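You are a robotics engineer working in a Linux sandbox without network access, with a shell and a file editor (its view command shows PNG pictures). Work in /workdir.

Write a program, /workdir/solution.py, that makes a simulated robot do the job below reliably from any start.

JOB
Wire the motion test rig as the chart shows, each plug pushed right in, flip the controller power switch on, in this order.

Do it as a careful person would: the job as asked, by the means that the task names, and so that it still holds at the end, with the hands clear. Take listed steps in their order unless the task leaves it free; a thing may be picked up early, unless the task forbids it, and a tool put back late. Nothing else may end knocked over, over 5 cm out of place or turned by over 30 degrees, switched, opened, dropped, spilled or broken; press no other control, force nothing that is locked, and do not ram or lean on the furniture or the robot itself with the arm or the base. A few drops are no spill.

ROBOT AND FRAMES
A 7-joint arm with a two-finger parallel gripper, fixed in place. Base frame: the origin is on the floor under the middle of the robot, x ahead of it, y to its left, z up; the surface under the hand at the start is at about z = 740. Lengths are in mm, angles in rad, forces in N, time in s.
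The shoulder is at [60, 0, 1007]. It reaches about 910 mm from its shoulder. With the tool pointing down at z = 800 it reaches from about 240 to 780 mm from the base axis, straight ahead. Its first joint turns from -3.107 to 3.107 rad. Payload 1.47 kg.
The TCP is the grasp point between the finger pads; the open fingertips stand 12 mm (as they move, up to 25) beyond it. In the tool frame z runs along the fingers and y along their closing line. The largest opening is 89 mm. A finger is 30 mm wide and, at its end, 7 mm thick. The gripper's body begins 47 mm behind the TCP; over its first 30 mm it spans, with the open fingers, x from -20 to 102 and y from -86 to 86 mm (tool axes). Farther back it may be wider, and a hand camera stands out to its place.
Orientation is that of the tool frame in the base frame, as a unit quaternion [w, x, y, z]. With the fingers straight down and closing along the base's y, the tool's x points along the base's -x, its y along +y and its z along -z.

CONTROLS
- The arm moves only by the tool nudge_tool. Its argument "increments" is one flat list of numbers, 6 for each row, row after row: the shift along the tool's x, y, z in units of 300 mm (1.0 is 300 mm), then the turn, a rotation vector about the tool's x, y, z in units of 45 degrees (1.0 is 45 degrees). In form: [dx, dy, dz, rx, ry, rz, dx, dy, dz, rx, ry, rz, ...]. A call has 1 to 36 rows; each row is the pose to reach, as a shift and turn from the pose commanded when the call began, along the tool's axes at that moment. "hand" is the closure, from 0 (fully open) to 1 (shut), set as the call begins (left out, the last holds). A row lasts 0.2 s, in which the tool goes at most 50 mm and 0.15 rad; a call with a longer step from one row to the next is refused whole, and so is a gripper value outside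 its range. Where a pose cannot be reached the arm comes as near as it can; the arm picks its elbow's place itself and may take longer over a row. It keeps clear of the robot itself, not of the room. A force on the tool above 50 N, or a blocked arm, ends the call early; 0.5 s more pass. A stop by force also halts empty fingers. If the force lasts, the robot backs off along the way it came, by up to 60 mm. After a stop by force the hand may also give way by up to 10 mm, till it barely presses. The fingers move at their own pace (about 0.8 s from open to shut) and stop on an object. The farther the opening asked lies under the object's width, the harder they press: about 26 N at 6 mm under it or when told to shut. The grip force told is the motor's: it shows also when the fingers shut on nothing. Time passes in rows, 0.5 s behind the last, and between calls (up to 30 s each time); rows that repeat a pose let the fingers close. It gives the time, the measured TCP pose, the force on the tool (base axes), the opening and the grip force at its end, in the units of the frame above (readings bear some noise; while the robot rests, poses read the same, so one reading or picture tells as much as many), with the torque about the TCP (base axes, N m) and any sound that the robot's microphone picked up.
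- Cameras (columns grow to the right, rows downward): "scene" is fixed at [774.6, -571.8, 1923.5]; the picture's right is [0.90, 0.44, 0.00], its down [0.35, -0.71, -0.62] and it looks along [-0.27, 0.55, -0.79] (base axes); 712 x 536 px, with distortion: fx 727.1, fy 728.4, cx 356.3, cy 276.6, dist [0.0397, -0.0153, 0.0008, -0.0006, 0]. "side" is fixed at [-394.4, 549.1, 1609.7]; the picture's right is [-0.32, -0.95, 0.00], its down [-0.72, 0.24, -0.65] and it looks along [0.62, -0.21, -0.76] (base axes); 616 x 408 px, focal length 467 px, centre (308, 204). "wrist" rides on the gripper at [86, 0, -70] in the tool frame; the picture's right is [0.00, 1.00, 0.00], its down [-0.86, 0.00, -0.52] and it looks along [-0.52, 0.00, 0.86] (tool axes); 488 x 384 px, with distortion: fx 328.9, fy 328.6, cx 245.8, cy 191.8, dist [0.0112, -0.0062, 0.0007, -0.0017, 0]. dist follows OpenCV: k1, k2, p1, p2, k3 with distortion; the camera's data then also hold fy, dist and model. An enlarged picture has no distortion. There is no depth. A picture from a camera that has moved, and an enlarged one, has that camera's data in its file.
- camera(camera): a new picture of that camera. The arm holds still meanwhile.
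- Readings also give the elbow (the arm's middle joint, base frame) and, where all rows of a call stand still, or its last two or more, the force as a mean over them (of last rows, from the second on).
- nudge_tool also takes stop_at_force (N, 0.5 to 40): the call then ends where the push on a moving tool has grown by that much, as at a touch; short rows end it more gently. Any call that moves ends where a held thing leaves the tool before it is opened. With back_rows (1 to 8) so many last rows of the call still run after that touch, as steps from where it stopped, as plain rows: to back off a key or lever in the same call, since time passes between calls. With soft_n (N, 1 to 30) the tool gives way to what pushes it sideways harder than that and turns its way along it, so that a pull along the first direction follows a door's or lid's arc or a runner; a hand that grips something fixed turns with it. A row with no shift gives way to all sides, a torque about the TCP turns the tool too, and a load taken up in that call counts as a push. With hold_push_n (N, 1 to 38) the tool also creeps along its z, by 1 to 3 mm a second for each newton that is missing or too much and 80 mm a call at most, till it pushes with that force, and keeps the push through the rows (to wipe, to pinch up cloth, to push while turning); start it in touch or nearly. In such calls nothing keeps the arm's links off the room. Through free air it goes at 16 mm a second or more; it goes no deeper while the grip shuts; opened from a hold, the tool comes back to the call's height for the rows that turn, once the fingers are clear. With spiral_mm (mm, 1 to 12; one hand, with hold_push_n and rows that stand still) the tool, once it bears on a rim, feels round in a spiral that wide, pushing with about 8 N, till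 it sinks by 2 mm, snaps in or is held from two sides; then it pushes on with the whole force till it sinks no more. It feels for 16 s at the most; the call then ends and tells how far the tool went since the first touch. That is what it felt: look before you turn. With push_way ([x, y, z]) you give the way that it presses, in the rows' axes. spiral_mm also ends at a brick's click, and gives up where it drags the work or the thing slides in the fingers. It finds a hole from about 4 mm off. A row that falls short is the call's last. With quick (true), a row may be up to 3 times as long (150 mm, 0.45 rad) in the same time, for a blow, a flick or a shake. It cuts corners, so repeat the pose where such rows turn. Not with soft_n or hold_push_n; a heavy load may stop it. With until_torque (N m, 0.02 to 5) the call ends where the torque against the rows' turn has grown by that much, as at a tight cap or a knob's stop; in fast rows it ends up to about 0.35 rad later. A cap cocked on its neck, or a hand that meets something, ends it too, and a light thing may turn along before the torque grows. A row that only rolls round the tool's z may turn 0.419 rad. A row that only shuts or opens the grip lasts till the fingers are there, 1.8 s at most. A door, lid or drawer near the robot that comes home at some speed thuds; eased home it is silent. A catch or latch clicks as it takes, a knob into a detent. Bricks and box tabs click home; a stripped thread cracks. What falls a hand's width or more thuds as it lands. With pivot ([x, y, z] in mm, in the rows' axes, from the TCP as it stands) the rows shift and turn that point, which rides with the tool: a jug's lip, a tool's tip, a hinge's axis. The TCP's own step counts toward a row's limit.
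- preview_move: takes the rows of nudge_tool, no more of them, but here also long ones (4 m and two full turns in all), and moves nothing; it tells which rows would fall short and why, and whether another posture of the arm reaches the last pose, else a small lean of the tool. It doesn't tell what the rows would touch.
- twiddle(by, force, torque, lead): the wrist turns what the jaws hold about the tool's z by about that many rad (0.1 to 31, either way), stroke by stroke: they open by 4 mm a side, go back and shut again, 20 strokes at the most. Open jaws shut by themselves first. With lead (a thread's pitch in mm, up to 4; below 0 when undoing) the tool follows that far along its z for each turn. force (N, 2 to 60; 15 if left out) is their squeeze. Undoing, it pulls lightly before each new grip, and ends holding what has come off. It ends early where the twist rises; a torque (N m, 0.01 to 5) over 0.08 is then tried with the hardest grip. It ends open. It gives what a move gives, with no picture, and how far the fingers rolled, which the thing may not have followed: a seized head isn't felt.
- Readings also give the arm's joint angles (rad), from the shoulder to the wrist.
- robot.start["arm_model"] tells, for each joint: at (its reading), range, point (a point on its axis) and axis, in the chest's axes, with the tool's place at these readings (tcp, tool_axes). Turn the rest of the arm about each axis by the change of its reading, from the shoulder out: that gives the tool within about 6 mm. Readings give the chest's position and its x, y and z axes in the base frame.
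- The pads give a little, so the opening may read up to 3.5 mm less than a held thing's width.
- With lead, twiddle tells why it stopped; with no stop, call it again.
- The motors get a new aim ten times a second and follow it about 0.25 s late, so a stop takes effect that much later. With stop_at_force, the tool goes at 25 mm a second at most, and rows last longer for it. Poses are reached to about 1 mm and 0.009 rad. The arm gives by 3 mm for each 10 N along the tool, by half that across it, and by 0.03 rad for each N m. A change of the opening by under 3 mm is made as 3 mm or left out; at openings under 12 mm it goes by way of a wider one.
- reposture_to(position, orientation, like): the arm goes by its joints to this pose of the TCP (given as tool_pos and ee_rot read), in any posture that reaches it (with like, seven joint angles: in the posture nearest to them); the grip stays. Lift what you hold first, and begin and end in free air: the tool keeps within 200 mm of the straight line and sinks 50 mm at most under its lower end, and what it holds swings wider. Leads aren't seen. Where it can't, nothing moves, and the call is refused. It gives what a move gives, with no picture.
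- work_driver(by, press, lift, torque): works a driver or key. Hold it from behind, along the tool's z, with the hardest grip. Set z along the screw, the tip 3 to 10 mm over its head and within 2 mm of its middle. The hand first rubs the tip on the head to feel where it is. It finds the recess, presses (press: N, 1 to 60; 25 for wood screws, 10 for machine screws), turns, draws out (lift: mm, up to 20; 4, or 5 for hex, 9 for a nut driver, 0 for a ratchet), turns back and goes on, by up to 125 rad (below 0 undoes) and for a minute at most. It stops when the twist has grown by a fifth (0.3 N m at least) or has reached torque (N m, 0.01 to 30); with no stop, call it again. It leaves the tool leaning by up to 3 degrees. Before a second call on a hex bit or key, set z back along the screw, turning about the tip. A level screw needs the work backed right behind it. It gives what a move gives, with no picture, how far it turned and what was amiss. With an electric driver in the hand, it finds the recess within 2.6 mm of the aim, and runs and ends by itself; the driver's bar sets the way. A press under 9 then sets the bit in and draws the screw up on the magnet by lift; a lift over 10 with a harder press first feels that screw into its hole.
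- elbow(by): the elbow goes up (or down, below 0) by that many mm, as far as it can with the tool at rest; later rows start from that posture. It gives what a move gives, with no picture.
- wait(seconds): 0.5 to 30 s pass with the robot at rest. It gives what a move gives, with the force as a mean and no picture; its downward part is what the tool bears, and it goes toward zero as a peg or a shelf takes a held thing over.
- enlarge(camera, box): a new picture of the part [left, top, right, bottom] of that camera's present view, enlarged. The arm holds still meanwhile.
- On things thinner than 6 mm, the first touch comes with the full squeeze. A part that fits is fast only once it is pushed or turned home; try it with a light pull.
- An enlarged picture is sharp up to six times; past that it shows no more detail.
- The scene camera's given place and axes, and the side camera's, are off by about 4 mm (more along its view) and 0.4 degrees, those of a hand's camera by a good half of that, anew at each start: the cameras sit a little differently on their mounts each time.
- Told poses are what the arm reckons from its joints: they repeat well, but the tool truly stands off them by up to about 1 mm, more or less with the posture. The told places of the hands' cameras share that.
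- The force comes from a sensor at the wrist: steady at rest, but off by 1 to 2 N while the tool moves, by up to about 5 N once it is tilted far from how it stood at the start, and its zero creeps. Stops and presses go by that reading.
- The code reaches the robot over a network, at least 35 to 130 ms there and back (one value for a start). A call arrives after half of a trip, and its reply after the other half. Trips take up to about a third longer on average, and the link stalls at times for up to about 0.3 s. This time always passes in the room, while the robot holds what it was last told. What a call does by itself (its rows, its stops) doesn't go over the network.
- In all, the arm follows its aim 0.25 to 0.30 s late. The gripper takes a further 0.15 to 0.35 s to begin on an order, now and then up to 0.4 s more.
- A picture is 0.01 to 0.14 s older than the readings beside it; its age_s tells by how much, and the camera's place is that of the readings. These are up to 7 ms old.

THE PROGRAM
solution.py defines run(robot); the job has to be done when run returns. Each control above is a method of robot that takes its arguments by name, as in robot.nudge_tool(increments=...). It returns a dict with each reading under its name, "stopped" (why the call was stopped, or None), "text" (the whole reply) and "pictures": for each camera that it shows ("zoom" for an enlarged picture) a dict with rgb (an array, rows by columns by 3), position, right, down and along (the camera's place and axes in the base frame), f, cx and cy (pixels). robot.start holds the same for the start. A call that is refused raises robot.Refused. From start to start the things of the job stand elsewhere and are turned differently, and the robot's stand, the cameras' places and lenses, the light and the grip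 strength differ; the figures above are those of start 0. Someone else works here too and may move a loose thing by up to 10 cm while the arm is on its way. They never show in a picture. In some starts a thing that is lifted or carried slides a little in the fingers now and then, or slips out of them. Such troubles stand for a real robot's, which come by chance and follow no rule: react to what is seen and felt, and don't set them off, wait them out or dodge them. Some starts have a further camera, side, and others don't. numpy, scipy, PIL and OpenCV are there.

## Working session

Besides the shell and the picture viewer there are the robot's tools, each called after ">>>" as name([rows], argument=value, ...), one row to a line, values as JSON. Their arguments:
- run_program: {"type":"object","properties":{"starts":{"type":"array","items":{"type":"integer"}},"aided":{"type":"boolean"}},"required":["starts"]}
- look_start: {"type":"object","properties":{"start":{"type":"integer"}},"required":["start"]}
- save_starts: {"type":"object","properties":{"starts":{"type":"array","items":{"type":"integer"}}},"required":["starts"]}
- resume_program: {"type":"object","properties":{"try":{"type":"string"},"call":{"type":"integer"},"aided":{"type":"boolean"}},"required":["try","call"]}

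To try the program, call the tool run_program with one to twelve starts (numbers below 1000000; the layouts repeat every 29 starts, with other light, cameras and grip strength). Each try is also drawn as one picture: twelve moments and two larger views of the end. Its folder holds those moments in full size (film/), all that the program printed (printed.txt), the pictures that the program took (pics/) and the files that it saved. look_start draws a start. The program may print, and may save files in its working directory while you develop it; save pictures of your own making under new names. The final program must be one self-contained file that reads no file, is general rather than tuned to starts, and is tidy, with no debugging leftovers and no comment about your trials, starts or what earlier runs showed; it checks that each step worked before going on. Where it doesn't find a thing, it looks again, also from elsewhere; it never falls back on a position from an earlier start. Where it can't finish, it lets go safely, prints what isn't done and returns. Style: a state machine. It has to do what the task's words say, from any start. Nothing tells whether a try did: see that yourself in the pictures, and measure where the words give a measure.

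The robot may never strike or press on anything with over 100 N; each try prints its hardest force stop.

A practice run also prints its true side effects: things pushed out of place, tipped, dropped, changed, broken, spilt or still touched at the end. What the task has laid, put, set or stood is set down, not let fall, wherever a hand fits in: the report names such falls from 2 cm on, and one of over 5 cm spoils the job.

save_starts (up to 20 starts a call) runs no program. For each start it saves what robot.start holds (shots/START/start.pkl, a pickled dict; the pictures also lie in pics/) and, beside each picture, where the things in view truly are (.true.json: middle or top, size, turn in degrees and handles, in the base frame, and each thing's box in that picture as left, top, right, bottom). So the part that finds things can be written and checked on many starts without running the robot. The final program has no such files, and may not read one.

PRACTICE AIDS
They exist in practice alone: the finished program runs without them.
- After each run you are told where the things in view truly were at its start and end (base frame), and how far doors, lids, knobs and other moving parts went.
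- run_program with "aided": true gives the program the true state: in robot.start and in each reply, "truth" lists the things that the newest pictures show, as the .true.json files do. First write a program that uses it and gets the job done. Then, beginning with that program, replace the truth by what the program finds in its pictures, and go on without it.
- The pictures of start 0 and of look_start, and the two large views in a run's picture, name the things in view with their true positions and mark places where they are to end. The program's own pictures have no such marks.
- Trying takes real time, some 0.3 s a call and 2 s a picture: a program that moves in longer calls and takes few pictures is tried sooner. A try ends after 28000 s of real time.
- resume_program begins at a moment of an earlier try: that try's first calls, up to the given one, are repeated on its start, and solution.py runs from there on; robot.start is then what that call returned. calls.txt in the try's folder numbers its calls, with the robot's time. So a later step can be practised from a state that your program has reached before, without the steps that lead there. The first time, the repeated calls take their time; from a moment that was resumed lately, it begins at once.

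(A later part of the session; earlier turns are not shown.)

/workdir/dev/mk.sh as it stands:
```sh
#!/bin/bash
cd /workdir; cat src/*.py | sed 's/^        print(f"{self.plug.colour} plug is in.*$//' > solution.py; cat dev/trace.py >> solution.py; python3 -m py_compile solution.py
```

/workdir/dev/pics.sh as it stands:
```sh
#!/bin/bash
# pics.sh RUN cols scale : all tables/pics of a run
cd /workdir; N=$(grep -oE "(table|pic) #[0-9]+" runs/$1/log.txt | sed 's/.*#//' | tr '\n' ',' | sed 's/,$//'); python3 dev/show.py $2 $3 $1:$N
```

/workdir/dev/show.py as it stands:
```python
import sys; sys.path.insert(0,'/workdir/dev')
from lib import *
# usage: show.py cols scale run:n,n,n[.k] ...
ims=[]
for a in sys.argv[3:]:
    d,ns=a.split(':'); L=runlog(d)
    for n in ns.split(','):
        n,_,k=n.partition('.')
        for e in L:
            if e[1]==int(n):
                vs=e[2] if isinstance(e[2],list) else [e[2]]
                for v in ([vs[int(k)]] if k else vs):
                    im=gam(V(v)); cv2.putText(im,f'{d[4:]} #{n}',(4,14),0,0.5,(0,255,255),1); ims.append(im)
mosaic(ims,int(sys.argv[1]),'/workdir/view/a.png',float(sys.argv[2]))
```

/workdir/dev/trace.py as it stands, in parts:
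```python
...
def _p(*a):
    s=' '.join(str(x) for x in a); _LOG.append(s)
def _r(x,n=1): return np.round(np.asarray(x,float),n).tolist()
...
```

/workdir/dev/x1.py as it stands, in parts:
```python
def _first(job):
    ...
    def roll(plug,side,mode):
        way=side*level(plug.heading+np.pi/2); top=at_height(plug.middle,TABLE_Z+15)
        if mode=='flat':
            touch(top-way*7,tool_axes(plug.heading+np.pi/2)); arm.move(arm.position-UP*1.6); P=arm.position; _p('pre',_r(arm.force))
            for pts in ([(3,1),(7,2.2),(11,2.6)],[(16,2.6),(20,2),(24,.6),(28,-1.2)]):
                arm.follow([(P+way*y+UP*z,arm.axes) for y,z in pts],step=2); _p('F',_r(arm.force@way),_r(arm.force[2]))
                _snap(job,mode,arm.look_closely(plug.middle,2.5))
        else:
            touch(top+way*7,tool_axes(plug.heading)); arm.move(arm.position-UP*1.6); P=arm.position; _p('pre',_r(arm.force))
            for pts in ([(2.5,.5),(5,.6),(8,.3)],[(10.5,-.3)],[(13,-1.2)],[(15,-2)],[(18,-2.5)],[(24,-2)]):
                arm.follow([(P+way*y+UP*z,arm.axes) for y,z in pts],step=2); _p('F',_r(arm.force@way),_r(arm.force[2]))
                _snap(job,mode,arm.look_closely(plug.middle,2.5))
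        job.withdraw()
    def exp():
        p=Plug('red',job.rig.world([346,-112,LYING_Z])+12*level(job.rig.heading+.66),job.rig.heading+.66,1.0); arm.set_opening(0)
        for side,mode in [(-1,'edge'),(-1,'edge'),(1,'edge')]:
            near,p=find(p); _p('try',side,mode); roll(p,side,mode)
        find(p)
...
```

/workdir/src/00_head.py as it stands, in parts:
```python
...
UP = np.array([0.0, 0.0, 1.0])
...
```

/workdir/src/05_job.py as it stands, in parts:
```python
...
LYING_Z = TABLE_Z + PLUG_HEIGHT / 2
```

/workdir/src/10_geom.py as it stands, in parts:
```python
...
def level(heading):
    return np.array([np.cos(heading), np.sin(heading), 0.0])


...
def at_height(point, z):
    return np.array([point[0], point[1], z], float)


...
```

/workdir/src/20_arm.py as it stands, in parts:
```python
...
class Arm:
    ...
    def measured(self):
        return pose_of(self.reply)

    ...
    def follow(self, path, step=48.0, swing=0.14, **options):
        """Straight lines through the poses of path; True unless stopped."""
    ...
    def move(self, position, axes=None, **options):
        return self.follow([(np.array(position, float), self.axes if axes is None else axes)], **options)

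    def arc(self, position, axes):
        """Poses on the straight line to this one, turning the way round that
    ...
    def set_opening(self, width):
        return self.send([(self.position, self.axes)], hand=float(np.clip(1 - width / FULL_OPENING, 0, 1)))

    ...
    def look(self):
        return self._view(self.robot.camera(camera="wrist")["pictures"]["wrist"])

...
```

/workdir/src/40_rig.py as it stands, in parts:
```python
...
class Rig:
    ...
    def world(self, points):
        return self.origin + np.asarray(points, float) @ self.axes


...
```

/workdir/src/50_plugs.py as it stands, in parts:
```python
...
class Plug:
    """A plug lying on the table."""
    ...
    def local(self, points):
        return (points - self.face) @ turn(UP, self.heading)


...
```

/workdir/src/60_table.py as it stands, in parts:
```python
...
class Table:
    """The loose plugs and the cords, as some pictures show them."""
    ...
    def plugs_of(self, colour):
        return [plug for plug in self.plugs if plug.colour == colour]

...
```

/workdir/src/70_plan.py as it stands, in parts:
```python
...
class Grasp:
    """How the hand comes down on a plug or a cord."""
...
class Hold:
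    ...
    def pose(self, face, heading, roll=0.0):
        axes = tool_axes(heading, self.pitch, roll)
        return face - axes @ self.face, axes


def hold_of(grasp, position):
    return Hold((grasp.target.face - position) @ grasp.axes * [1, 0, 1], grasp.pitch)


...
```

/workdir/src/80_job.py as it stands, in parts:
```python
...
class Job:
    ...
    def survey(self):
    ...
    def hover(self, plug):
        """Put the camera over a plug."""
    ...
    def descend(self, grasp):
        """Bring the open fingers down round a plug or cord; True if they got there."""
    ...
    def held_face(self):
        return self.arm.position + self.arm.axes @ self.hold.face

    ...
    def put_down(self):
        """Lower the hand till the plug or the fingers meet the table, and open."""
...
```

View /workdir/view/a.png

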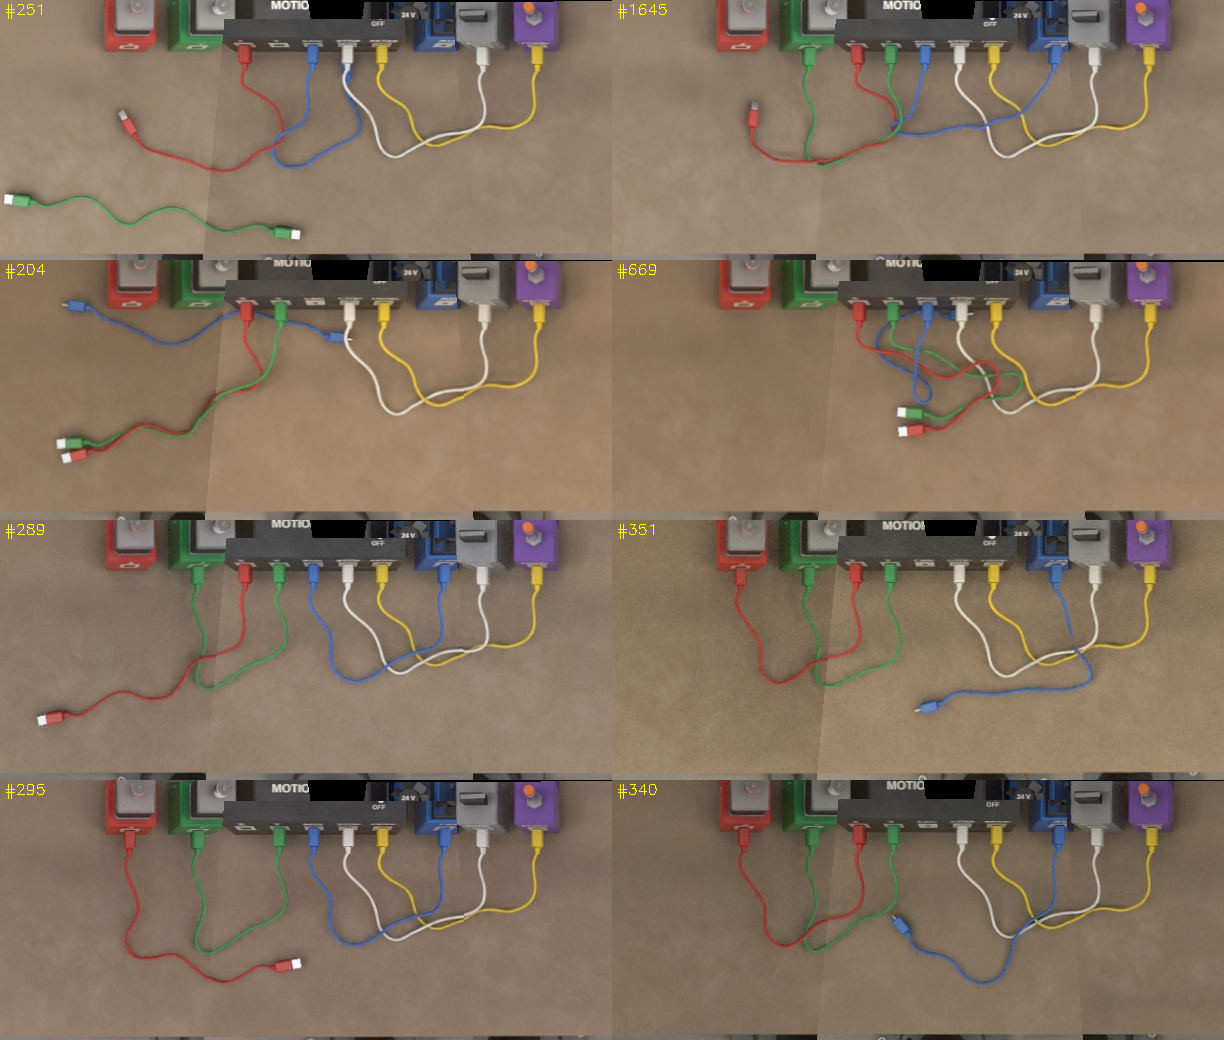

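```bash
cd /workdir; grep -hE "^(29[1-9]|30[01]) " runs/012_start38/calls.txt | tr '\n' ';'; python3 dev/show.py 5 0.5 012_start38:168,290 012_start41:220 012_start40:272,274
```

```text
291 574.2 s nudge_tool;292 575.3 s nudge_tool;293 580.5 s nudge_tool;294 581.4 s nudge_tool;295 582.3 s nudge_tool;296 583.1 s nudge_tool;297 585.2 s nudge_tool;298 586.4 s nudge_tool;299 587.7 s nudge_tool;300 589.1 s nudge_tool;301 590.8 s nudge_tool;
```

View /workdir/view/a.png

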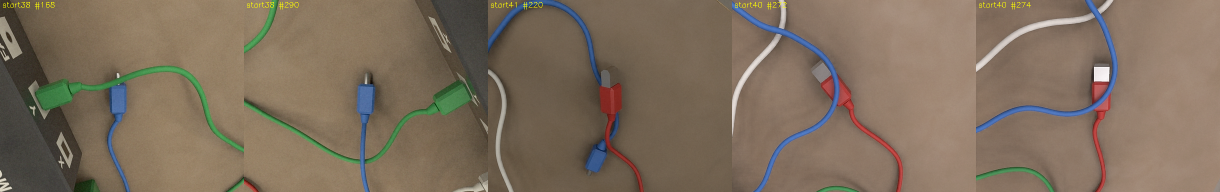

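```bash
cd /workdir; python3 - <<'E'
s=open('dev/x1.py').read()
s=s.replace("for pts in ([(2.5,.5),(5,.6),(8,.3)],[(10.5,-.3)],[(13,-1.2)],[(15,-2)],[(18,-2.5)],[(24,-2)]):","for pts in ([(2.5,.5),(5,.6),(8,.2),(10.5,-.8),(12.5,-2.2)],[(14,-4),(15,-6),(15.5,-7.5)],[(20,-5.5),(30,-5)]):")
s=s.replace("[(-1,'edge'),(-1,'edge'),(1,'edge')]","[(-1,'edge'),(1,'edge'),(1,'edge')]")
open('dev/x1.py','w').write(s)
E
python3 dev/res.py 012_start29 202 dev/x1.py >/dev/null
```

```text
(no output)
```

>>> resume_program(try="013_start29", call=229)

```text
start 29: the program ran to its end; ended at 500 s after 47 calls; force stops 0; side effects: none; picture: runs/017_start29/film.png
truly, at the start (base frame, mm): red lead middle [228.0, 438.0, 743.0]; red plug middle [83.0, 552.0, 747.0], turned 52.0 degrees; red plug middle [374.0, 323.0, 747.0], turned -128.0 degrees; green lead middle [88.0, 407.0, 743.0]; green plug middle [-26.0, 553.0, 747.0], turned 38.0 degrees; green plug middle [202.0, 261.0, 747.0], turned -142.0 degrees; blue lead middle [204.0, 584.0, 743.0]; blue plug middle [102.0, 736.0, 747.0], turned 34.0 degrees; blue plug middle [305.0, 431.0, 747.0], turned -146.0 degrees; white lead middle [520.0, 54.0, 743.0]; white plug middle [389.0, 185.0, 747.0], turned 46.0 degrees; white plug middle [656.0, -72.0, 747.0], turned -134.0 degrees; yellow lead middle [454.0, 227.0, 743.0]; yellow plug middle [365.0, 389.0, 747.0], turned 29.0 degrees; yellow plug middle [544.0, 64.0, 747.0], turned -151.0 degrees; controller power switch middle [483.0, 370.0, 818.0], turned to -0.0 degrees (shut 0.0, open 50.0)
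truly, at the end (base frame, mm): red lead middle [242.0, 414.0, 757.0]; red plug middle [131.0, 524.0, 748.0], turned 98.0 degrees; red plug middle [340.0, 464.0, 778.0], turned -44.0 degrees; green lead middle [88.0, 407.0, 743.0]; green plug middle [-26.0, 553.0, 747.0], turned 38.0 degrees; green plug middle [202.0, 261.0, 747.0], turned -142.0 degrees; blue lead middle [337.0, 331.0, 752.0]; blue plug middle [400.0, 401.0, 778.0], turned -47.0 degrees; blue plug middle [421.0, 369.0, 747.0], turned -25.0 degrees; white lead middle [443.0, 239.0, 759.0]; white plug middle [434.0, 372.0, 778.0], turned -45.0 degrees; white plug middle [574.0, 230.0, 778.0], turned -45.0 degrees; yellow lead middle [488.0, 202.0, 759.0]; yellow plug middle [465.0, 341.0, 778.0], turned -45.0 degrees; yellow plug middle [624.0, 181.0, 778.0], turned -45.0 degrees; controller power switch middle [483.0, 370.0, 818.0], turned to -0.0 degrees (shut 0.0, open 50.0)
truly, parts that move: controller power switch turns from 0 (shut) to 50 (open) degrees: -0 at the start, -0 to -0 on the way, -0 at the end
{} {}
```

```bash
cd /workdir; cut -c1-100 runs/017_start29/log.txt | grep -vE "STOP|pic" | tr '\n' ';'; dev/pics.sh 017_start29 7 0.36
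```

```text
#203 430s exp ;     table #206 r(344,-113,36|1.34);try -1 edge;touch False tip z 14.2 [-0.2, 0.5, 0.1];pre [-0.4, -0.8, 3.1];F 0.4 0.9;F -0.4 -0.1;F -0.1 -0.1;     table #220 r(346,-116,44|1.35);try 1 edge;touch False tip z 14.2 [-0.2, 0.0, 1.5];pre [-1.3, -0.2, 3.4];F 1.7 3.4;F -0.6 -0.1;F -0.1 -0.4;     table #234 r(351,-115,48|1.36);try 1 edge;touch False tip z 14.2 [0.0, 0.7, 0.1];pre [-0.2, -1.1, 3.9];F 1.4 2.8;F -0.5 2.1;F 0.2 -0.2;     table #249 r(356,-118,53|1.36);
```

View /workdir/view/a.png

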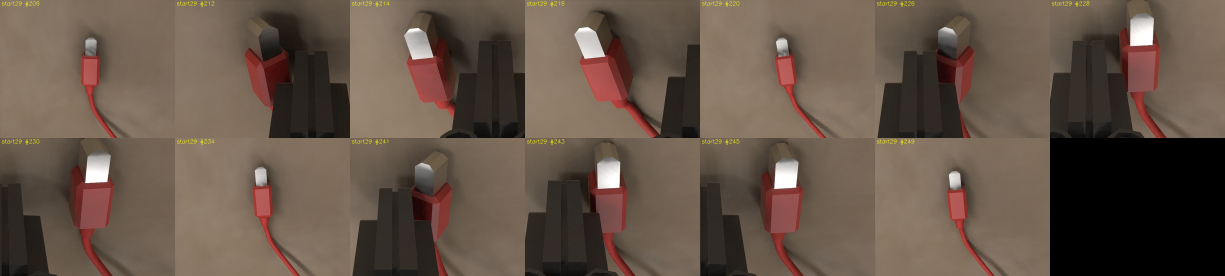

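```bash
cd /workdir; cat > dev/x2.py <<'E'
def _first(job):
    arm=job.arm; rig=job.rig
    def find(guess):
        job.hover(guess); view=job.arm.look(); near=Table([view],job.rig,job.filled)
        return min(near.plugs_of('red'),key=lambda p:np.linalg.norm(p.middle-guess.middle))
    def exp():
        p=Plug('red',rig.world([346,-112,LYING_Z])+12*level(rig.heading+.66),rig.heading+.66,1.0)
        for u,v,h,z,roll in [(500,-130,90,30,0),(470,-160,90,30,.7),(470,-160,90,30,-.7),(330,-130,-50,30,0),(250,-255,140,30,0),(400,-100,60,120,0)]:
            p=find(p); p=find(p); job.plug=p; g=job.grasp=Grasp(p,0.0,0.0,26,5,1.8)
            job.descend(g); arm.set_opening(0); _p('width',arm.opening,'next',u,v,h,z,roll); hold=job.hold=hold_of(g,arm.measured()[0])
            arm.move(arm.position+UP*z,step=10)
            h=rig.heading+np.radians(h); goal=rig.world([u,v,LYING_Z+z])
            ok=arm.follow(arm.arc(*hold.pose(goal,h)),step=15,swing=.1,stop_at_force=3); _p('ok',ok,_r(rig.local(job.held_face())),_r(arm.force))
            if roll: arm.move(*hold.pose(job.held_face(),h,roll))
            job.put_down(); p=Plug('red',at_height(job.held_face(),LYING_Z),h,1.0)
        p=find(p); job.survey()
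    return exp
E
python3 dev/res.py 012_start29 202 dev/x2.py >/dev/null
```

```text
(no output)
```

>>> resume_program(try="013_start29", call=229)

```text
start 29: the program ran to its end; ended at 621 s after 109 calls; force stops 0; side effects: none; picture: runs/018_start29/film.png
truly, at the start (base frame, mm): red lead middle [228.0, 438.0, 743.0]; red plug middle [83.0, 552.0, 747.0], turned 52.0 degrees; red plug middle [374.0, 323.0, 747.0], turned -128.0 degrees; green lead middle [88.0, 407.0, 743.0]; green plug middle [-26.0, 553.0, 747.0], turned 38.0 degrees; green plug middle [202.0, 261.0, 747.0], turned -142.0 degrees; blue lead middle [204.0, 584.0, 743.0]; blue plug middle [102.0, 736.0, 747.0], turned 34.0 degrees; blue plug middle [305.0, 431.0, 747.0], turned -146.0 degrees; white lead middle [520.0, 54.0, 743.0]; white plug middle [389.0, 185.0, 747.0], turned 46.0 degrees; white plug middle [656.0, -72.0, 747.0], turned -134.0 degrees; yellow lead middle [454.0, 227.0, 743.0]; yellow plug middle [365.0, 389.0, 747.0], turned 29.0 degrees; yellow plug middle [544.0, 64.0, 747.0], turned -151.0 degrees; controller power switch middle [483.0, 370.0, 818.0], turned to -0.0 degrees (shut 0.0, open 50.0)
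truly, at the end (base frame, mm): red lead middle [223.0, 440.0, 757.0]; red plug middle [114.0, 558.0, 748.0], turned 92.0 degrees; red plug middle [340.0, 464.0, 778.0], turned -44.0 degrees; green lead middle [88.0, 407.0, 743.0]; green plug middle [-26.0, 553.0, 747.0], turned 38.0 degrees; green plug middle [202.0, 261.0, 747.0], turned -142.0 degrees; blue lead middle [323.0, 339.0, 752.0]; blue plug middle [400.0, 401.0, 778.0], turned -47.0 degrees; blue plug middle [426.0, 328.0, 747.0], turned -61.0 degrees; white lead middle [443.0, 239.0, 759.0]; white plug middle [434.0, 372.0, 778.0], turned -45.0 degrees; white plug middle [574.0, 230.0, 778.0], turned -45.0 degrees; yellow lead middle [488.0, 202.0, 759.0]; yellow plug middle [465.0, 341.0, 778.0], turned -45.0 degrees; yellow plug middle [624.0, 181.0, 778.0], turned -45.0 degrees; controller power switch middle [483.0, 370.0, 818.0], turned to -0.0 degrees (shut 0.0, open 50.0)
truly, parts that move: controller power switch turns from 0 (shut) to 50 (open) degrees: -0 at the start, -0 to -0 on the way, -0 at the end
{} {}
```

```bash
cd /workdir; cut -c1-100 runs/018_start29/log.txt | grep -vE "STOP|pic" | tr '\n' ';'; N=$(grep -B1 width runs/018_start29/log.txt | grep -oE "table #[0-9]+" | sed 's/.*#//' | tr '\n' ','); python3 dev/show.py 4 0.6 018_start29:$N$(grep -oE "table #[0-9]+" runs/018_start29/log.txt | tail -2 | head -1 | sed 's/.*#//')
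```

```text
#203 430s exp ;     table #205 r(344,-114,35|1.33);     table #207 r(344,-113,36|1.36);width 14.0 next 500 -130 90 30 0;ok True [500.0, -130.0, 777.0] [-0.1, 0.0, -0.5];     table #223 g(487,-207,83|1.32) r(421,-124,69|1.23);     table #225 g(488,-207,82|1.35) r(421,-125,69|1.35);width 14.0 next 470 -160 90 30 0.7;ok True [470.0, -160.0, 777.0] [0.1, 0.5, -0.3];     table #240 g(488,-207,83|1.35) r(422,-171,85|1.15);     table #242 r(424,-171,84|1.34);width 14.0 next 470 -160 90 30 -0.7;ok True [470.0, -160.0, 777.0] [0.0, 0.3, -0.6];     table #256 g(488,-207,82|1.36) r(429,-152,81|1.24);     table #258 g(488,-207,83|1.36) r(431,-151,81|1.36);width 14.0 next 330 -130 -50 30 0;ok True [330.0, -130.0, 777.0] [0.4, 0.6, -0.3];     table #271 r(356,-136,9|1.36);     table #273 g(489,-206,82|1.34) g(127,-251,-96|1.19) r(356,-138,9|1.31);width 14.0 next 250 -255 140 30 0;ok True [250.0, -255.0, 777.0] [0.0, 0.1, -0.3];     table #286 g(124,-251,-97|1.38) r(273,-265,84|1.39);     table #288 g(131,-257,82|0.65) r(272,-266,84|1.37);width 14.0 next 400 -100 60 120 0;ok True [400.0, -100.0, 867.0] [-0.1, 0.2, -0.3];     table #303 g(488,-207,82|1.35) g(124,-253,-96|1.04) r(393,-106,46|1.39);     table #311 b(13,-46,-16|1.30) g(489,-207,83|1.25) g(127,-252,-98|1.25) r(395,-106,47|1.37);
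```

View /workdir/view/a.png

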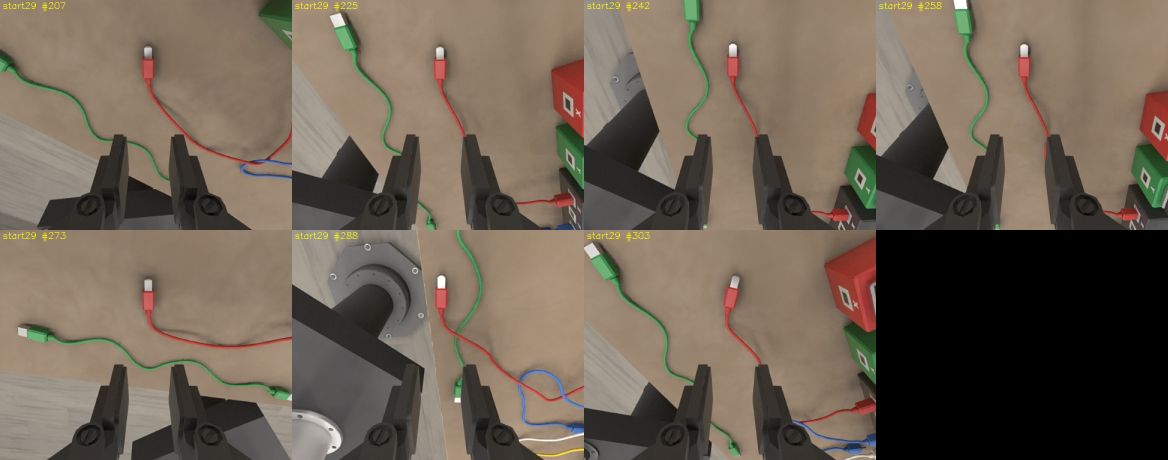

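```bash
cd /workdir; ls; wc -l src/*; cat src/00_head.py src/05_job.py src/10_geom.py src/20_arm.py
```

```text
__pycache__
dev
old
pics
runs
shots
solution.py
src
start0
view
   20 src/00_head.py
   24 src/05_job.py
  153 src/10_geom.py
  133 src/20_arm.py
   94 src/30_vision.py
  127 src/40_rig.py
  196 src/50_plugs.py
  138 src/60_table.py
  237 src/70_plan.py
  383 src/80_job.py
 1505 total
"""Wire the motion test rig as its chart shows, then switch the controller on.

Lengths are in mm, angles in rad, forces in N.  Rig coordinates are (u, v, z):
u runs to the left along the row of sockets, v into the rig, z is the height.
"""
import functools
import itertools
from collections import Counter
from dataclasses import dataclass, field

import cv2
import numpy as np
from scipy import ndimage
from scipy.optimize import least_squares, minimize
from scipy.spatial import ConvexHull, cKDTree
from scipy.spatial.transform import Rotation

UP = np.array([0.0, 0.0, 1.0])
TABLE_Z = 740.0

# The chart: each lead joins a controller socket and a device.  The numbers say
# about where those sockets lie along the rig, measured from the power switch.
CHART = {
    "red": (("controller X", 168), ("X motor", 342)),
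    "green": (("controller Y", 124), ("Y motor", 254)),
    "blue": (("controller FAN", 80), ("fan", -88)),
    "white": (("controller STOP", 36), ("end stop", -163)),
    "yellow": (("controller PROBE", -8), ("bed probe", -233)),
}
SOCKET_COLOUR = {name: colour for colour, ends in CHART.items() for name, _ in ends}
HOUSINGS = {"red": 342, "green": 254, "blue": -88, "purple": -233}
SOCKET_Z = TABLE_Z + 38.0
PLATE_HALF = (12.0, 10.0)


# A plug's own frame: x toward the tip, origin in the middle of the body's front face.
PLUG_WIDTH = {"red": 15.0, "green": 15.0, "blue": 14.0, "white": 14.0, "yellow": 14.0}
TIPS = {    # length, half width, half height
    "red": (14.0, 5.8, 4.0), "green": (14.0, 5.8, 4.0), "blue": (10.0, 2.65, 2.65),
    "white": (15.0, 1.65, 1.65), "yellow": (15.0, 1.65, 1.65)}
SQUARE_TIPPED = ("red", "green")
PLUG_LENGTH, PLUG_HEIGHT, PLUG_CHAMFER, SLEEVE_LENGTH = 24.0, 14.0, 2.0, 8.0
LYING_Z = TABLE_Z + PLUG_HEIGHT / 2


# ---------------------------------------------------------------- geometry

def unit(v):
    v = np.asarray(v, float)
    return v / np.linalg.norm(v)


def wrap(angle):
    return (angle + np.pi) % (2 * np.pi) - np.pi


def level(heading):
    return np.array([np.cos(heading), np.sin(heading), 0.0])


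def turn(axis, angle):
    x, y, z = axis
    k = np.array([[0, -z, y], [z, 0, -x], [-y, x, 0]])
    return np.eye(3) + np.sin(angle) * k + (1 - np.cos(angle)) * k @ k


def rotvec(matrix):
    return Rotation.from_matrix(matrix).as_rotvec()


def at_height(point, z):
    return np.array([point[0], point[1], z], float)


def tool_axes(heading, pitch=0.0, roll=0.0):
    """Fingers down, the camera's side of the hand toward heading.  Pitch swings
    the fingertips forward; roll, about the heading, swings them to the left."""
    ahead, left = level(heading), level(heading + np.pi / 2)
    return turn(ahead, roll) @ turn(left, -pitch) @ np.column_stack([ahead, -left, -UP])


def heading_of(axes):
    return np.arctan2(axes[1, 0], axes[0, 0])


def pose_of(reply):
    w, x, y, z = reply["ee_rot"]
    return np.array(reply["tool_pos"], float), Rotation.from_quat([x, y, z, w]).as_matrix()


class View:
    """A picture with its camera's place, axes and lens."""

    def __init__(self, data):
        self.rgb = np.ascontiguousarray(data["rgb"], np.uint8)
        self.origin = np.array(data["position"], float)
        self.axes = np.array([unit(data[k]) for k in ("right", "down", "along")])
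        self.focal = np.array([data["f"], data.get("fy", data["f"])], float)
        self.centre = np.array([data["cx"], data["cy"]], float)
        self.dist = np.array(data.get("dist", np.zeros(5)), float)
        self.size = np.array(self.rgb.shape[1::-1])

    def _distort(self, n):
        k1, k2, p1, p2, k3 = self.dist[:5]
        x, y = n[..., 0], n[..., 1]
        r2 = np.minimum(x * x + y * y, 2.0)
        gain = 1 + r2 * (k1 + r2 * (k2 + r2 * k3))
        return np.stack([x * gain + 2 * p1 * x * y + p2 * (r2 + 2 * x * x),
                         y * gain + p1 * (r2 + 2 * y * y) + 2 * p2 * x * y], -1)

    def project(self, points):
        """Pixel coordinates in which whole numbers are the pixels' middles."""
        c = (np.asarray(points, float) - self.origin) @ self.axes.T
        n = c[..., :2] / np.maximum(c[..., 2:], 1.0)
        return (self._distort(n) if self.dist.any() else n) * self.focal + self.centre - 0.5

    def rays(self, pixels):
        seen = (np.asarray(pixels, float) + 0.5 - self.centre) / self.focal
        n = seen.copy()
        for _ in range(5):
            n += seen - self._distort(n)
        return n @ self.axes[:2] + self.axes[2]

    def on_level(self, pixels, z):
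        rays = self.rays(pixels)
        return self.origin + rays * (z - self.origin[2]) / np.minimum(rays[..., 2:], -1e-3)

    def shows(self, points, border=0):
        px = self.project(points)
        return ((px >= border) & (px <= self.size - 1 - border)).all(-1)

    def pixel_rays(self):
        return self.rays(np.stack(np.meshgrid(*map(np.arange, self.size)), -1))

    def sample(self, image, points):
        """The image's values at the projections of a 2-D array of points."""
        px = self.project(points).astype(np.float32)
        return cv2.remap(image, px[..., 0], px[..., 1], cv2.INTER_LINEAR, borderValue=0)


class Kinematics:
    """The arm's joints, from the model told at the start."""

    def __init__(self, start):
        model, chest = start["arm_model"], np.array(start["chest position"])
        axes = np.array(start["chest axes"], float)
        self.rest = np.array(model["at"])
        self.limits = np.array(model["range"])
        self.points = np.array(model["point"]) @ axes + chest
        self.axes = np.array([unit(a) for a in model["axis"]]) @ axes
        self.tcp = np.array(model["tcp"]) @ axes + chest
        self.tool = (np.array(model["tool_axes"]) @ axes).T
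        self.shoulder = self.points[1]

    def forward(self, joints):
        rot, shift, points, axes = np.eye(3), np.zeros(3), [], []
        for point, axis, angle in zip(self.points, self.axes, joints - self.rest):
            points.append(rot @ point + shift)
            axes.append(rot @ axis)
            step = turn(axis, angle)
            shift = shift + rot @ (point - step @ point)
            rot = rot @ step
        return rot @ self.tcp + shift, rot @ self.tool, np.array(points), np.array(axes)

    def solve(self, position, axes, guess, margin=0.08):
        """Joint angles near guess for this pose, or None."""
        low, high = self.limits[:, 0] + margin, self.limits[:, 1] - margin
        low[3] = 0.6    # keeps the elbow bent
        joints = np.clip(guess, low, high)
        for _ in range(40):
            tcp, tool, points, spins = self.forward(joints)
            error = np.r_[position - tcp, 300 * rotvec(axes @ tool.T)]
            if np.linalg.norm(error) < 0.3:
                return joints
            jacobian = np.vstack([np.cross(spins, tcp - points).T, 300 * spins.T])
            free = np.ones(7, bool)
            for _ in range(3):
                j = jacobian * free
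                step = j.T @ np.linalg.solve(j @ j.T + 25 * np.eye(6), error)
                stuck = ((joints <= low) & (step < 0)) | ((joints >= high) & (step > 0))
                if not stuck.any():
                    break
                free &= ~stuck
            joints = np.clip(joints + step * min(1, 0.3 / (np.abs(step).max() + 1e-9)), low, high)
        return None

    def azimuth(self, position):
        return np.arctan2(position[1] - self.shoulder[1], position[0] - self.shoulder[0])

    def spin(self, position, axes):
        """The last joint's angle for this pose with the elbow straight up."""
        return wrap(self.azimuth(position) - heading_of(axes))

    def posture(self, position, axes):
        """An elbow-up posture for this pose, or None."""
        guess = np.array([self.azimuth(position), 0.4, 0, 1.7, 0, 0.9, self.spin(position, axes)])
        return self.solve(position, axes, guess)

# --------------------------------------------------------------------- arm

FULL_OPENING = 89.0
CAMERA_AT = np.array([86.0, 0.0, -70.0])    # tool frame
MAX_ROWS = 36
TRAVEL_Z = TABLE_Z + 165.0    # the fingers pass over the whole rig


class Arm:
    """Moves in base coordinates, and pictures from the hand's camera."""

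    def __init__(self, robot):
        self.robot = robot
        self.kin = Kinematics(robot.start)
        self.reply = robot.start
        self.position, self.axes = pose_of(robot.start)    # as commanded
        self.mount = np.zeros(6)    # the camera's shift and turn on its mount, tool frame
        self.lens = View(robot.start["pictures"]["wrist"])

    @property
    def joints(self):
        return np.array(self.reply["joint angles"], float)

    @property
    def opening(self):
        return self.reply["gripper_width"]

    @property
    def force(self):
        return np.array(self.reply["ft_force"], float)

    def measured(self):
        return pose_of(self.reply)

    def resync(self):
        self.position, self.axes = self.measured()

    def send(self, poses, **options):
        """One call through these poses; True unless it was stopped."""
        rows = [np.r_[(p - self.position) @ self.axes / 300, rotvec(self.axes.T @ a) / (np.pi / 4)]
                for p, a in poses]
        self.reply = self.robot.nudge_tool(increments=np.ravel(rows).tolist(), **options)
        if self.reply["stopped"]:
            self.resync()
            return False
        self.position, self.axes = poses[-1]
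        return True

    def follow(self, path, step=48.0, swing=0.14, **options):
        """Straight lines through the poses of path; True unless stopped."""
        poses, (p0, a0) = [], (self.position, self.axes)
        for p1, a1 in path:
            spin = rotvec(a0.T @ a1)
            count = int(max(np.linalg.norm(p1 - p0) / step, np.linalg.norm(spin) / swing)) + 1
            poses += [(p0 + (p1 - p0) * k, a0 @ Rotation.from_rotvec(spin * k).as_matrix())
                      for k in np.arange(1, count + 1) / count]
            p0, a0 = p1, a1
        return all(self.send(poses[i:i + MAX_ROWS], **options) for i in range(0, len(poses), MAX_ROWS))

    def move(self, position, axes=None, **options):
        return self.follow([(np.array(position, float), self.axes if axes is None else axes)], **options)

    def arc(self, position, axes):
        """Poses on the straight line to this one, turning the way round that
        keeps the last joint within its range."""
        kin, start = self.kin, self.position
        spin = self.joints[6] + wrap(kin.spin(start, self.axes) - self.joints[6])
        angle = wrap(kin.azimuth(position) - kin.azimuth(start)) + spin - kin.spin(position, axes)
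        lean = rotvec(self.axes.T @ turn(UP, -angle) @ axes)
        return [(start + (position - start) * k,
                 turn(UP, angle * k) @ self.axes @ Rotation.from_rotvec(lean * k).as_matrix())
                for k in np.linspace(0, 1, int(abs(angle)) + 2)[1:]]

    def travel(self, position, axes):
        """Take the empty hand over the rig's top to this pose."""
        if self.position[2] < TRAVEL_Z - 1 and not self.move(at_height(self.position, TRAVEL_Z), step=25):
            return False
        above = at_height(position, max(position[2], TRAVEL_Z))
        return self.follow(self.arc(above, axes) + [(position, axes)]) and self.settle(3.0)

    def settle(self, within=0.6):
        """In free air, take out what the tool stands off the commanded pose."""
        goal = self.position, self.axes
        for attempt in range(4):
            position, axes = self.measured()
            off = np.linalg.norm(goal[0] - position), np.linalg.norm(rotvec(axes.T @ goal[1]))
            if off[0] < within and off[1] < 0.02 * within:
                return True
            self.resync()
            if attempt == 3 or off[0] > 15 or off[1] > 0.12:
                break
            if not self.move(*goal):
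                return False
        return off[0] < 2.0 and off[1] < 0.03

    def set_opening(self, width):
        return self.send([(self.position, self.axes)], hand=float(np.clip(1 - width / FULL_OPENING, 0, 1)))

    def reposture(self, position, axes, joints):
        x, y, z, w = Rotation.from_matrix(axes).as_quat().tolist()
        try:
            self.reply = self.robot.reposture_to(position=position.tolist(), orientation=[w, x, y, z],
                                                 like=joints.tolist())
        except self.robot.Refused:
            return False
        self.resync()
        return not self.reply["stopped"]

    def remount(self, view):
        axes = view.tool[1]
        view.origin = view.origin + axes @ self.mount[:3]
        view.axes = view.axes @ Rotation.from_rotvec(axes @ self.mount[3:]).as_matrix().T
        return view

    def _view(self, picture):
        view = View(picture)
        view.tool, view.opening = self.measured(), self.opening
        return self.remount(view)

    def look(self):
        return self._view(self.robot.camera(camera="wrist")["pictures"]["wrist"])

    def look_closely(self, point, zoom):
        """An enlarged picture around a point."""
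        position, axes = self.measured()
        start_position, start_axes = pose_of(self.robot.start)
        middle = self.lens.project(start_position + start_axes @ ((point - position) @ axes))
        half = self.lens.size / (2 * zoom)
        middle = np.clip(middle, half, self.lens.size - half)
        box = [int(round(v)) for v in np.r_[middle - half, middle + half]]
        return self._view(self.robot.enlarge(camera="wrist", box=box)["pictures"]["zoom"])
```

```bash
cd /workdir; cat src/30_vision.py src/40_rig.py
```

```text
# ------------------------------------------------------------------ vision

def table_colour(view):
    """The table's brown as this picture renders it."""
    px = view.rgb[::3, ::3].reshape(-1, 3).astype(np.float32) + 1
    red, blue = np.log(px[:, 0] / px[:, 1]), np.log(px[:, 2] / px[:, 1])
    brown = (red > 0.1) & (red < 0.45) & (blue < -0.16) & (blue > -0.55) & (px[:, 1] > 45)
    return np.median(px[brown], 0) if brown.sum() > 200 else np.array([125.0, 100.0, 76.0])


def colour_maps(view):
    """For each colour, how far each pixel has it: 0 for the table, 1 for a plug."""
    rgb = cv2.GaussianBlur(view.rgb.astype(np.float32), (0, 0), 0.6) + 3
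    ratio = np.log(rgb / (table_colour(view) + 3)).astype(np.float32)
    a, b, light = ratio[..., 0] - ratio[..., 1], ratio[..., 2] - ratio[..., 1], ratio.max(-1)

    def ramp(x, low, high):
        return np.clip((x - low) / (high - low), 0, 1)

    lit = ramp(light, -1.1, -0.8)
    return {
        "red": ramp(a, 0.15, 0.6) * ramp(a - b, 0.05, 0.3) * ramp(b, -0.5, -0.3) * lit,
        "green": ramp(-a, 0.3, 0.7) * ramp(b, 0.15, 0.0) * lit,
        "blue": ramp(b - a, 0.55, 1.1) * ramp(b, 0.2, 0.4) * ramp(-a, 0.15, 0.35) * lit,
        "yellow": ramp(-b, 0.15, 0.6) * ramp(np.abs(a), 0.4, 0.25) * ramp(light, -0.6, -0.3),
        "white": (ramp(ratio[..., 2], 0.25, 0.7) * ramp(ratio[..., 0], -0.05, 0.2) * ramp(-a, 0.03, 0.09)
                  * ramp(np.hypot(a + 0.17, b - 0.2), 0.3, 0.2)),
        "purple": ramp(b, 0.4, 0.7) * ramp(a, -0.1, 0.05) * lit,
        "table": ramp(np.hypot(a, b), 0.16, 0.09) * ramp(light, -0.9, -0.6) * ramp(light, 0.5, 0.35),
    }


def pixel_normals(view, points, along, outward):
    """Where edge points show, and unit vectors across their edges."""
    px = view.project(points)
    tangent = view.project(points + along) - px
    normals = tangent[:, ::-1] * [1, -1] / np.linalg.norm(tangent, axis=1, keepdims=True)
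    flip = np.sign(((view.project(points + outward) - px) * normals).sum(1, keepdims=True))
    return px, normals * np.where(flip == 0, 1, flip)


def strongest_rise(image, px, normals, reach):
    """Distance along each normal to where the image rises fastest, and that slope."""
    steps = np.arange(-reach, reach + 0.01, 0.25)
    line = (px[:, None] + steps[:, None] * normals[:, None]).astype(np.float32)
    profile = cv2.remap(image, line[..., 0], line[..., 1], cv2.INTER_CUBIC, borderMode=cv2.BORDER_REPLICATE)
    slope = ndimage.gaussian_filter1d(profile, 3.0, axis=1, order=1, mode="nearest") * 4
    best, rows = np.clip(slope.argmax(1), 1, len(steps) - 2), np.arange(len(px))
    before, peak, after = (slope[rows, best + k] for k in (-1, 0, 1))
    shift = np.clip(0.5 * (before - after) / np.minimum(before - 2 * peak + after, -1e-9), -1, 1)
    return steps[best] + 0.25 * shift, peak


def finger_outline(opening):
    """Points on the outline of the fully open fingers, with the directions
    along and out of their edges, in the tool frame."""
    edges = []
    for s in (-1, 1):
        inner, outer = s * opening / 2, s * (opening / 2 + 7.35)
        for start, end, out in (
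                ([10, inner, 11.7], [-10, inner, 11.7], [0, -s, 0]),
                ([-14.85, inner, 7], [-14.85, inner, -10], [0, -s, 0]),
                ([15, outer, 8], [15, outer, -1], [0, s, 0]),
                ([14.7, inner + 3.5 * s, 11.5], [14.7, inner + 6 * s, 11.5], [1, 0, 1])):
            edges += [(p, unit(np.subtract(end, start)), out) for p in np.linspace(start, end, 12)]
    return [np.array(column, float) for column in zip(*edges)]


def fit_mount(views):
    """The wrist camera's true place on the hand, from the open fingers in these pictures."""
    view = views[0]
    image = np.max([v.rgb.astype(np.float32).mean(-1) for v in views], 0)
    position, axes = view.tool
    points, along, outward = (x @ axes.T for x in finger_outline(view.opening))
    camera = position + axes @ CAMERA_AT

    def apparent(mount):
        spin = Rotation.from_rotvec(axes @ mount[3:]).as_matrix()
        return (position + points - camera - axes @ mount[:3]) @ spin + camera

    mount = np.zeros(6)
    for reach in (18, 5, 3):
        px, normals = pixel_normals(view, apparent(mount), along, outward)
        offset, slope = strongest_rise(image, px, normals, reach)
        seen, weight = px + offset[:, None] * normals, np.clip(slope / 12, 0, 1) ** 2

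        def residuals(m):
            misfit = ((view.project(apparent(m)) - seen) * normals).sum(1)
            return np.r_[weight * misfit, m[:3] / 6, m[3:] / 0.004]

        mount = least_squares(residuals, mount, loss="soft_l1", f_scale=0.5, x_scale=[1] * 3 + [0.01] * 3).x
    return mount


# --------------------------------------------------------------------- rig

@dataclass
class Rig:
    origin: np.ndarray      # on the floor, under the sockets' face, level with the switch
    heading: float          # into the face
    sockets: dict = field(default_factory=dict)

    @property
    def axes(self):
        return np.array([level(self.heading + np.pi / 2), level(self.heading), UP])

    def local(self, points):
        return (np.asarray(points, float) - self.origin) @ self.axes.T

    def world(self, points):
        return self.origin + np.asarray(points, float) @ self.axes


def housings_in(view):
    """Middles of the coloured blobs that are about as big as a device."""
    maps, found = colour_maps(view), []
    for colour in HOUSINGS:
        mask = (maps[colour] > 0.4).astype(np.uint8)
        depth = cv2.distanceTransform(cv2.morphologyEx(mask, cv2.MORPH_CLOSE, np.ones((3, 3))), cv2.DIST_L2, 3)
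        count, labels, stats, middles = cv2.connectedComponentsWithStats((depth > 1.5).astype(np.uint8))
        for k in np.flatnonzero(stats[1:, cv2.CC_STAT_AREA] > 40) + 1:
            point = view.on_level(middles[k], SOCKET_Z)
            scale = (point - view.origin) @ view.axes[2] / view.focal[0]
            if (np.hypot(*point[:2]) < 1100 and 900 < stats[k, cv2.CC_STAT_AREA] * scale ** 2 < 9000
                    and depth[labels == k].max() * scale > 9):
                found.append((colour, point))
    return found


def locate_rig(views):
    """A first idea of the rig's place, from the row of coloured devices."""
    blobs = [blob for view in views for blob in housings_in(view)]
    best, best_score = None, 0
    for (c0, p0), (c1, p1) in itertools.permutations(blobs, 2):
        span = HOUSINGS[c1] - HOUSINGS[c0]
        if span < 300 or abs(np.linalg.norm(p1 - p0) - span) > 50:
            continue
        left = unit(p1 - p0)
        zero = (p0 + p1 - left * (HOUSINGS[c0] + HOUSINGS[c1])) / 2
        agree = [(c, p) for c, p in blobs if np.linalg.norm(zero + left * HOUSINGS[c] - p) < 40]
        colours = len({c for c, _ in agree})
        if colours >= 3 and np.cross(zero, left)[2] > 0 and 100 * colours + len(agree) > best_score:
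            best, best_score = agree, 100 * colours + len(agree)
    if best is None:
        return None
    left, zero = np.polyfit([HOUSINGS[c] for c, _ in best], [p for _, p in best], 1)
    heading = np.arctan2(left[1], left[0]) - np.pi / 2
    return Rig(at_height(zero - 18 * level(heading), 0), heading)


def trace_plate(view, image, middle, rig):
    """The middle of a socket's white plate from its four edges, or None."""
    left = rig.axes[0]
    spread = np.linspace(-0.75, 0.75, 7)[:, None]
    offsets, along, inward = [], [], []
    for across, run, (half, length) in ((left, UP, PLATE_HALF), (UP, left, PLATE_HALF[::-1])):
        for s in (-1, 1):
            offsets.append(s * half * across + spread * length * run)
            along.append(np.tile(run, (len(spread), 1)))
            inward.append(np.tile(-s * across, (len(spread), 1)))
    offsets, along, inward = map(np.vstack, (offsets, along, inward))
    for reach in (3.5, 2.0):
        px, normals = pixel_normals(view, middle + offsets, along, inward)
        rise, slope = strongest_rise(image, px, normals, reach)
        design = np.column_stack([normals, np.abs(inward[:, 2]), 1 - np.abs(inward[:, 2])])
        fit = np.linalg.lstsq(design, rise, rcond=None)[0]
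        middle = view.on_level(view.project(middle) + fit[:2], SOCKET_Z)
    if np.std(rise - design @ fit) > 0.35 or np.abs(fit[2:]).max() > 1.2 or slope.min() < 2:
        return None
    return middle


def plates_in(view, rig):
    """Middles of the socket plates that show whole in this picture."""
    image = view.rgb.min(-1).astype(np.float32)
    u, z = np.meshgrid(np.arange(-340.0, 440.0), np.arange(-45.0, 45.0))
    face = rig.world(np.stack([u, np.zeros_like(u), SOCKET_Z + z], -1))
    flat = view.sample(image, face)
    tu, tz = np.abs(np.meshgrid(np.arange(-17, 18), np.arange(-13, 14)))
    plate = (tu <= PLATE_HALF[0]) & (tz <= PLATE_HALF[1])
    match = np.max([cv2.matchTemplate(flat, cv2.GaussianBlur((plate & ~hole).astype(np.float32), (0, 0), 1.0),
                                      cv2.TM_CCOEFF_NORMED)
                    for hole in (np.hypot(tu, tz) < 3.5, (tu < 7) & (tz < 6))], 0)
    found = []
    for row, column in np.argwhere((match > 0.6) & (match == ndimage.maximum_filter(match, 21))):
        point = face[row + 13, column + 17]
        if view.shows(point, 25):
            middle = trace_plate(view, image, view.on_level(view.project(point), SOCKET_Z), rig)
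            if middle is not None:
                found.append(middle)
    return found


def measure_rig(views, rough):
    """The rig with those of its sockets that these pictures show, or None."""
    seen = [(point, view) for view in views for point in plates_in(view, rough)]
    if len(seen) < 5:
        return None
    local = rough.local([point for point, _ in seen])
    slope = np.median([(a[1] - b[1]) / (a[0] - b[0]) for a, b in itertools.combinations(local, 2)
                       if abs(a[0] - b[0]) > 60] or [0.0])
    depth = np.median(local[:, 1] - slope * local[:, 0])
    in_row = np.abs(local[:, 1] - slope * local[:, 0] - depth) < 4
    if np.ptp(local[in_row, 0]) > 100:
        slope, depth = np.polyfit(local[in_row, 0], local[in_row, 1], 1)
    rig = Rig(rough.world([0, depth, 0]), rough.heading - np.arctan(slope))
    seen = [item for item, keep in zip(seen, in_row) if keep]
    us = rig.local([point for point, _ in seen])[:, 0]
    controller = np.array([ends[0][1] for ends in CHART.values()])
    shifts = np.arange(-40, 40, 0.5)
    misfit = [np.minimum(np.abs(controller[:, None] + s - us).min(1), 6).sum() for s in shifts]
    shift = shifts[np.argmin(misfit)]
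    rig.origin, us = rig.world([shift, 0, 0]), us - shift
    for number, (name, about) in enumerate(end for ends in CHART.values() for end in ends):
        near = [seen[k] for k in np.flatnonzero(np.abs(us - about) < (20 if number % 2 else 5))]
        if near:
            weights = [np.linalg.norm(point - view.origin) ** -6 for point, view in near]
            rig.sockets[name] = np.average([point for point, _ in near], 0, weights)
    return rig
```

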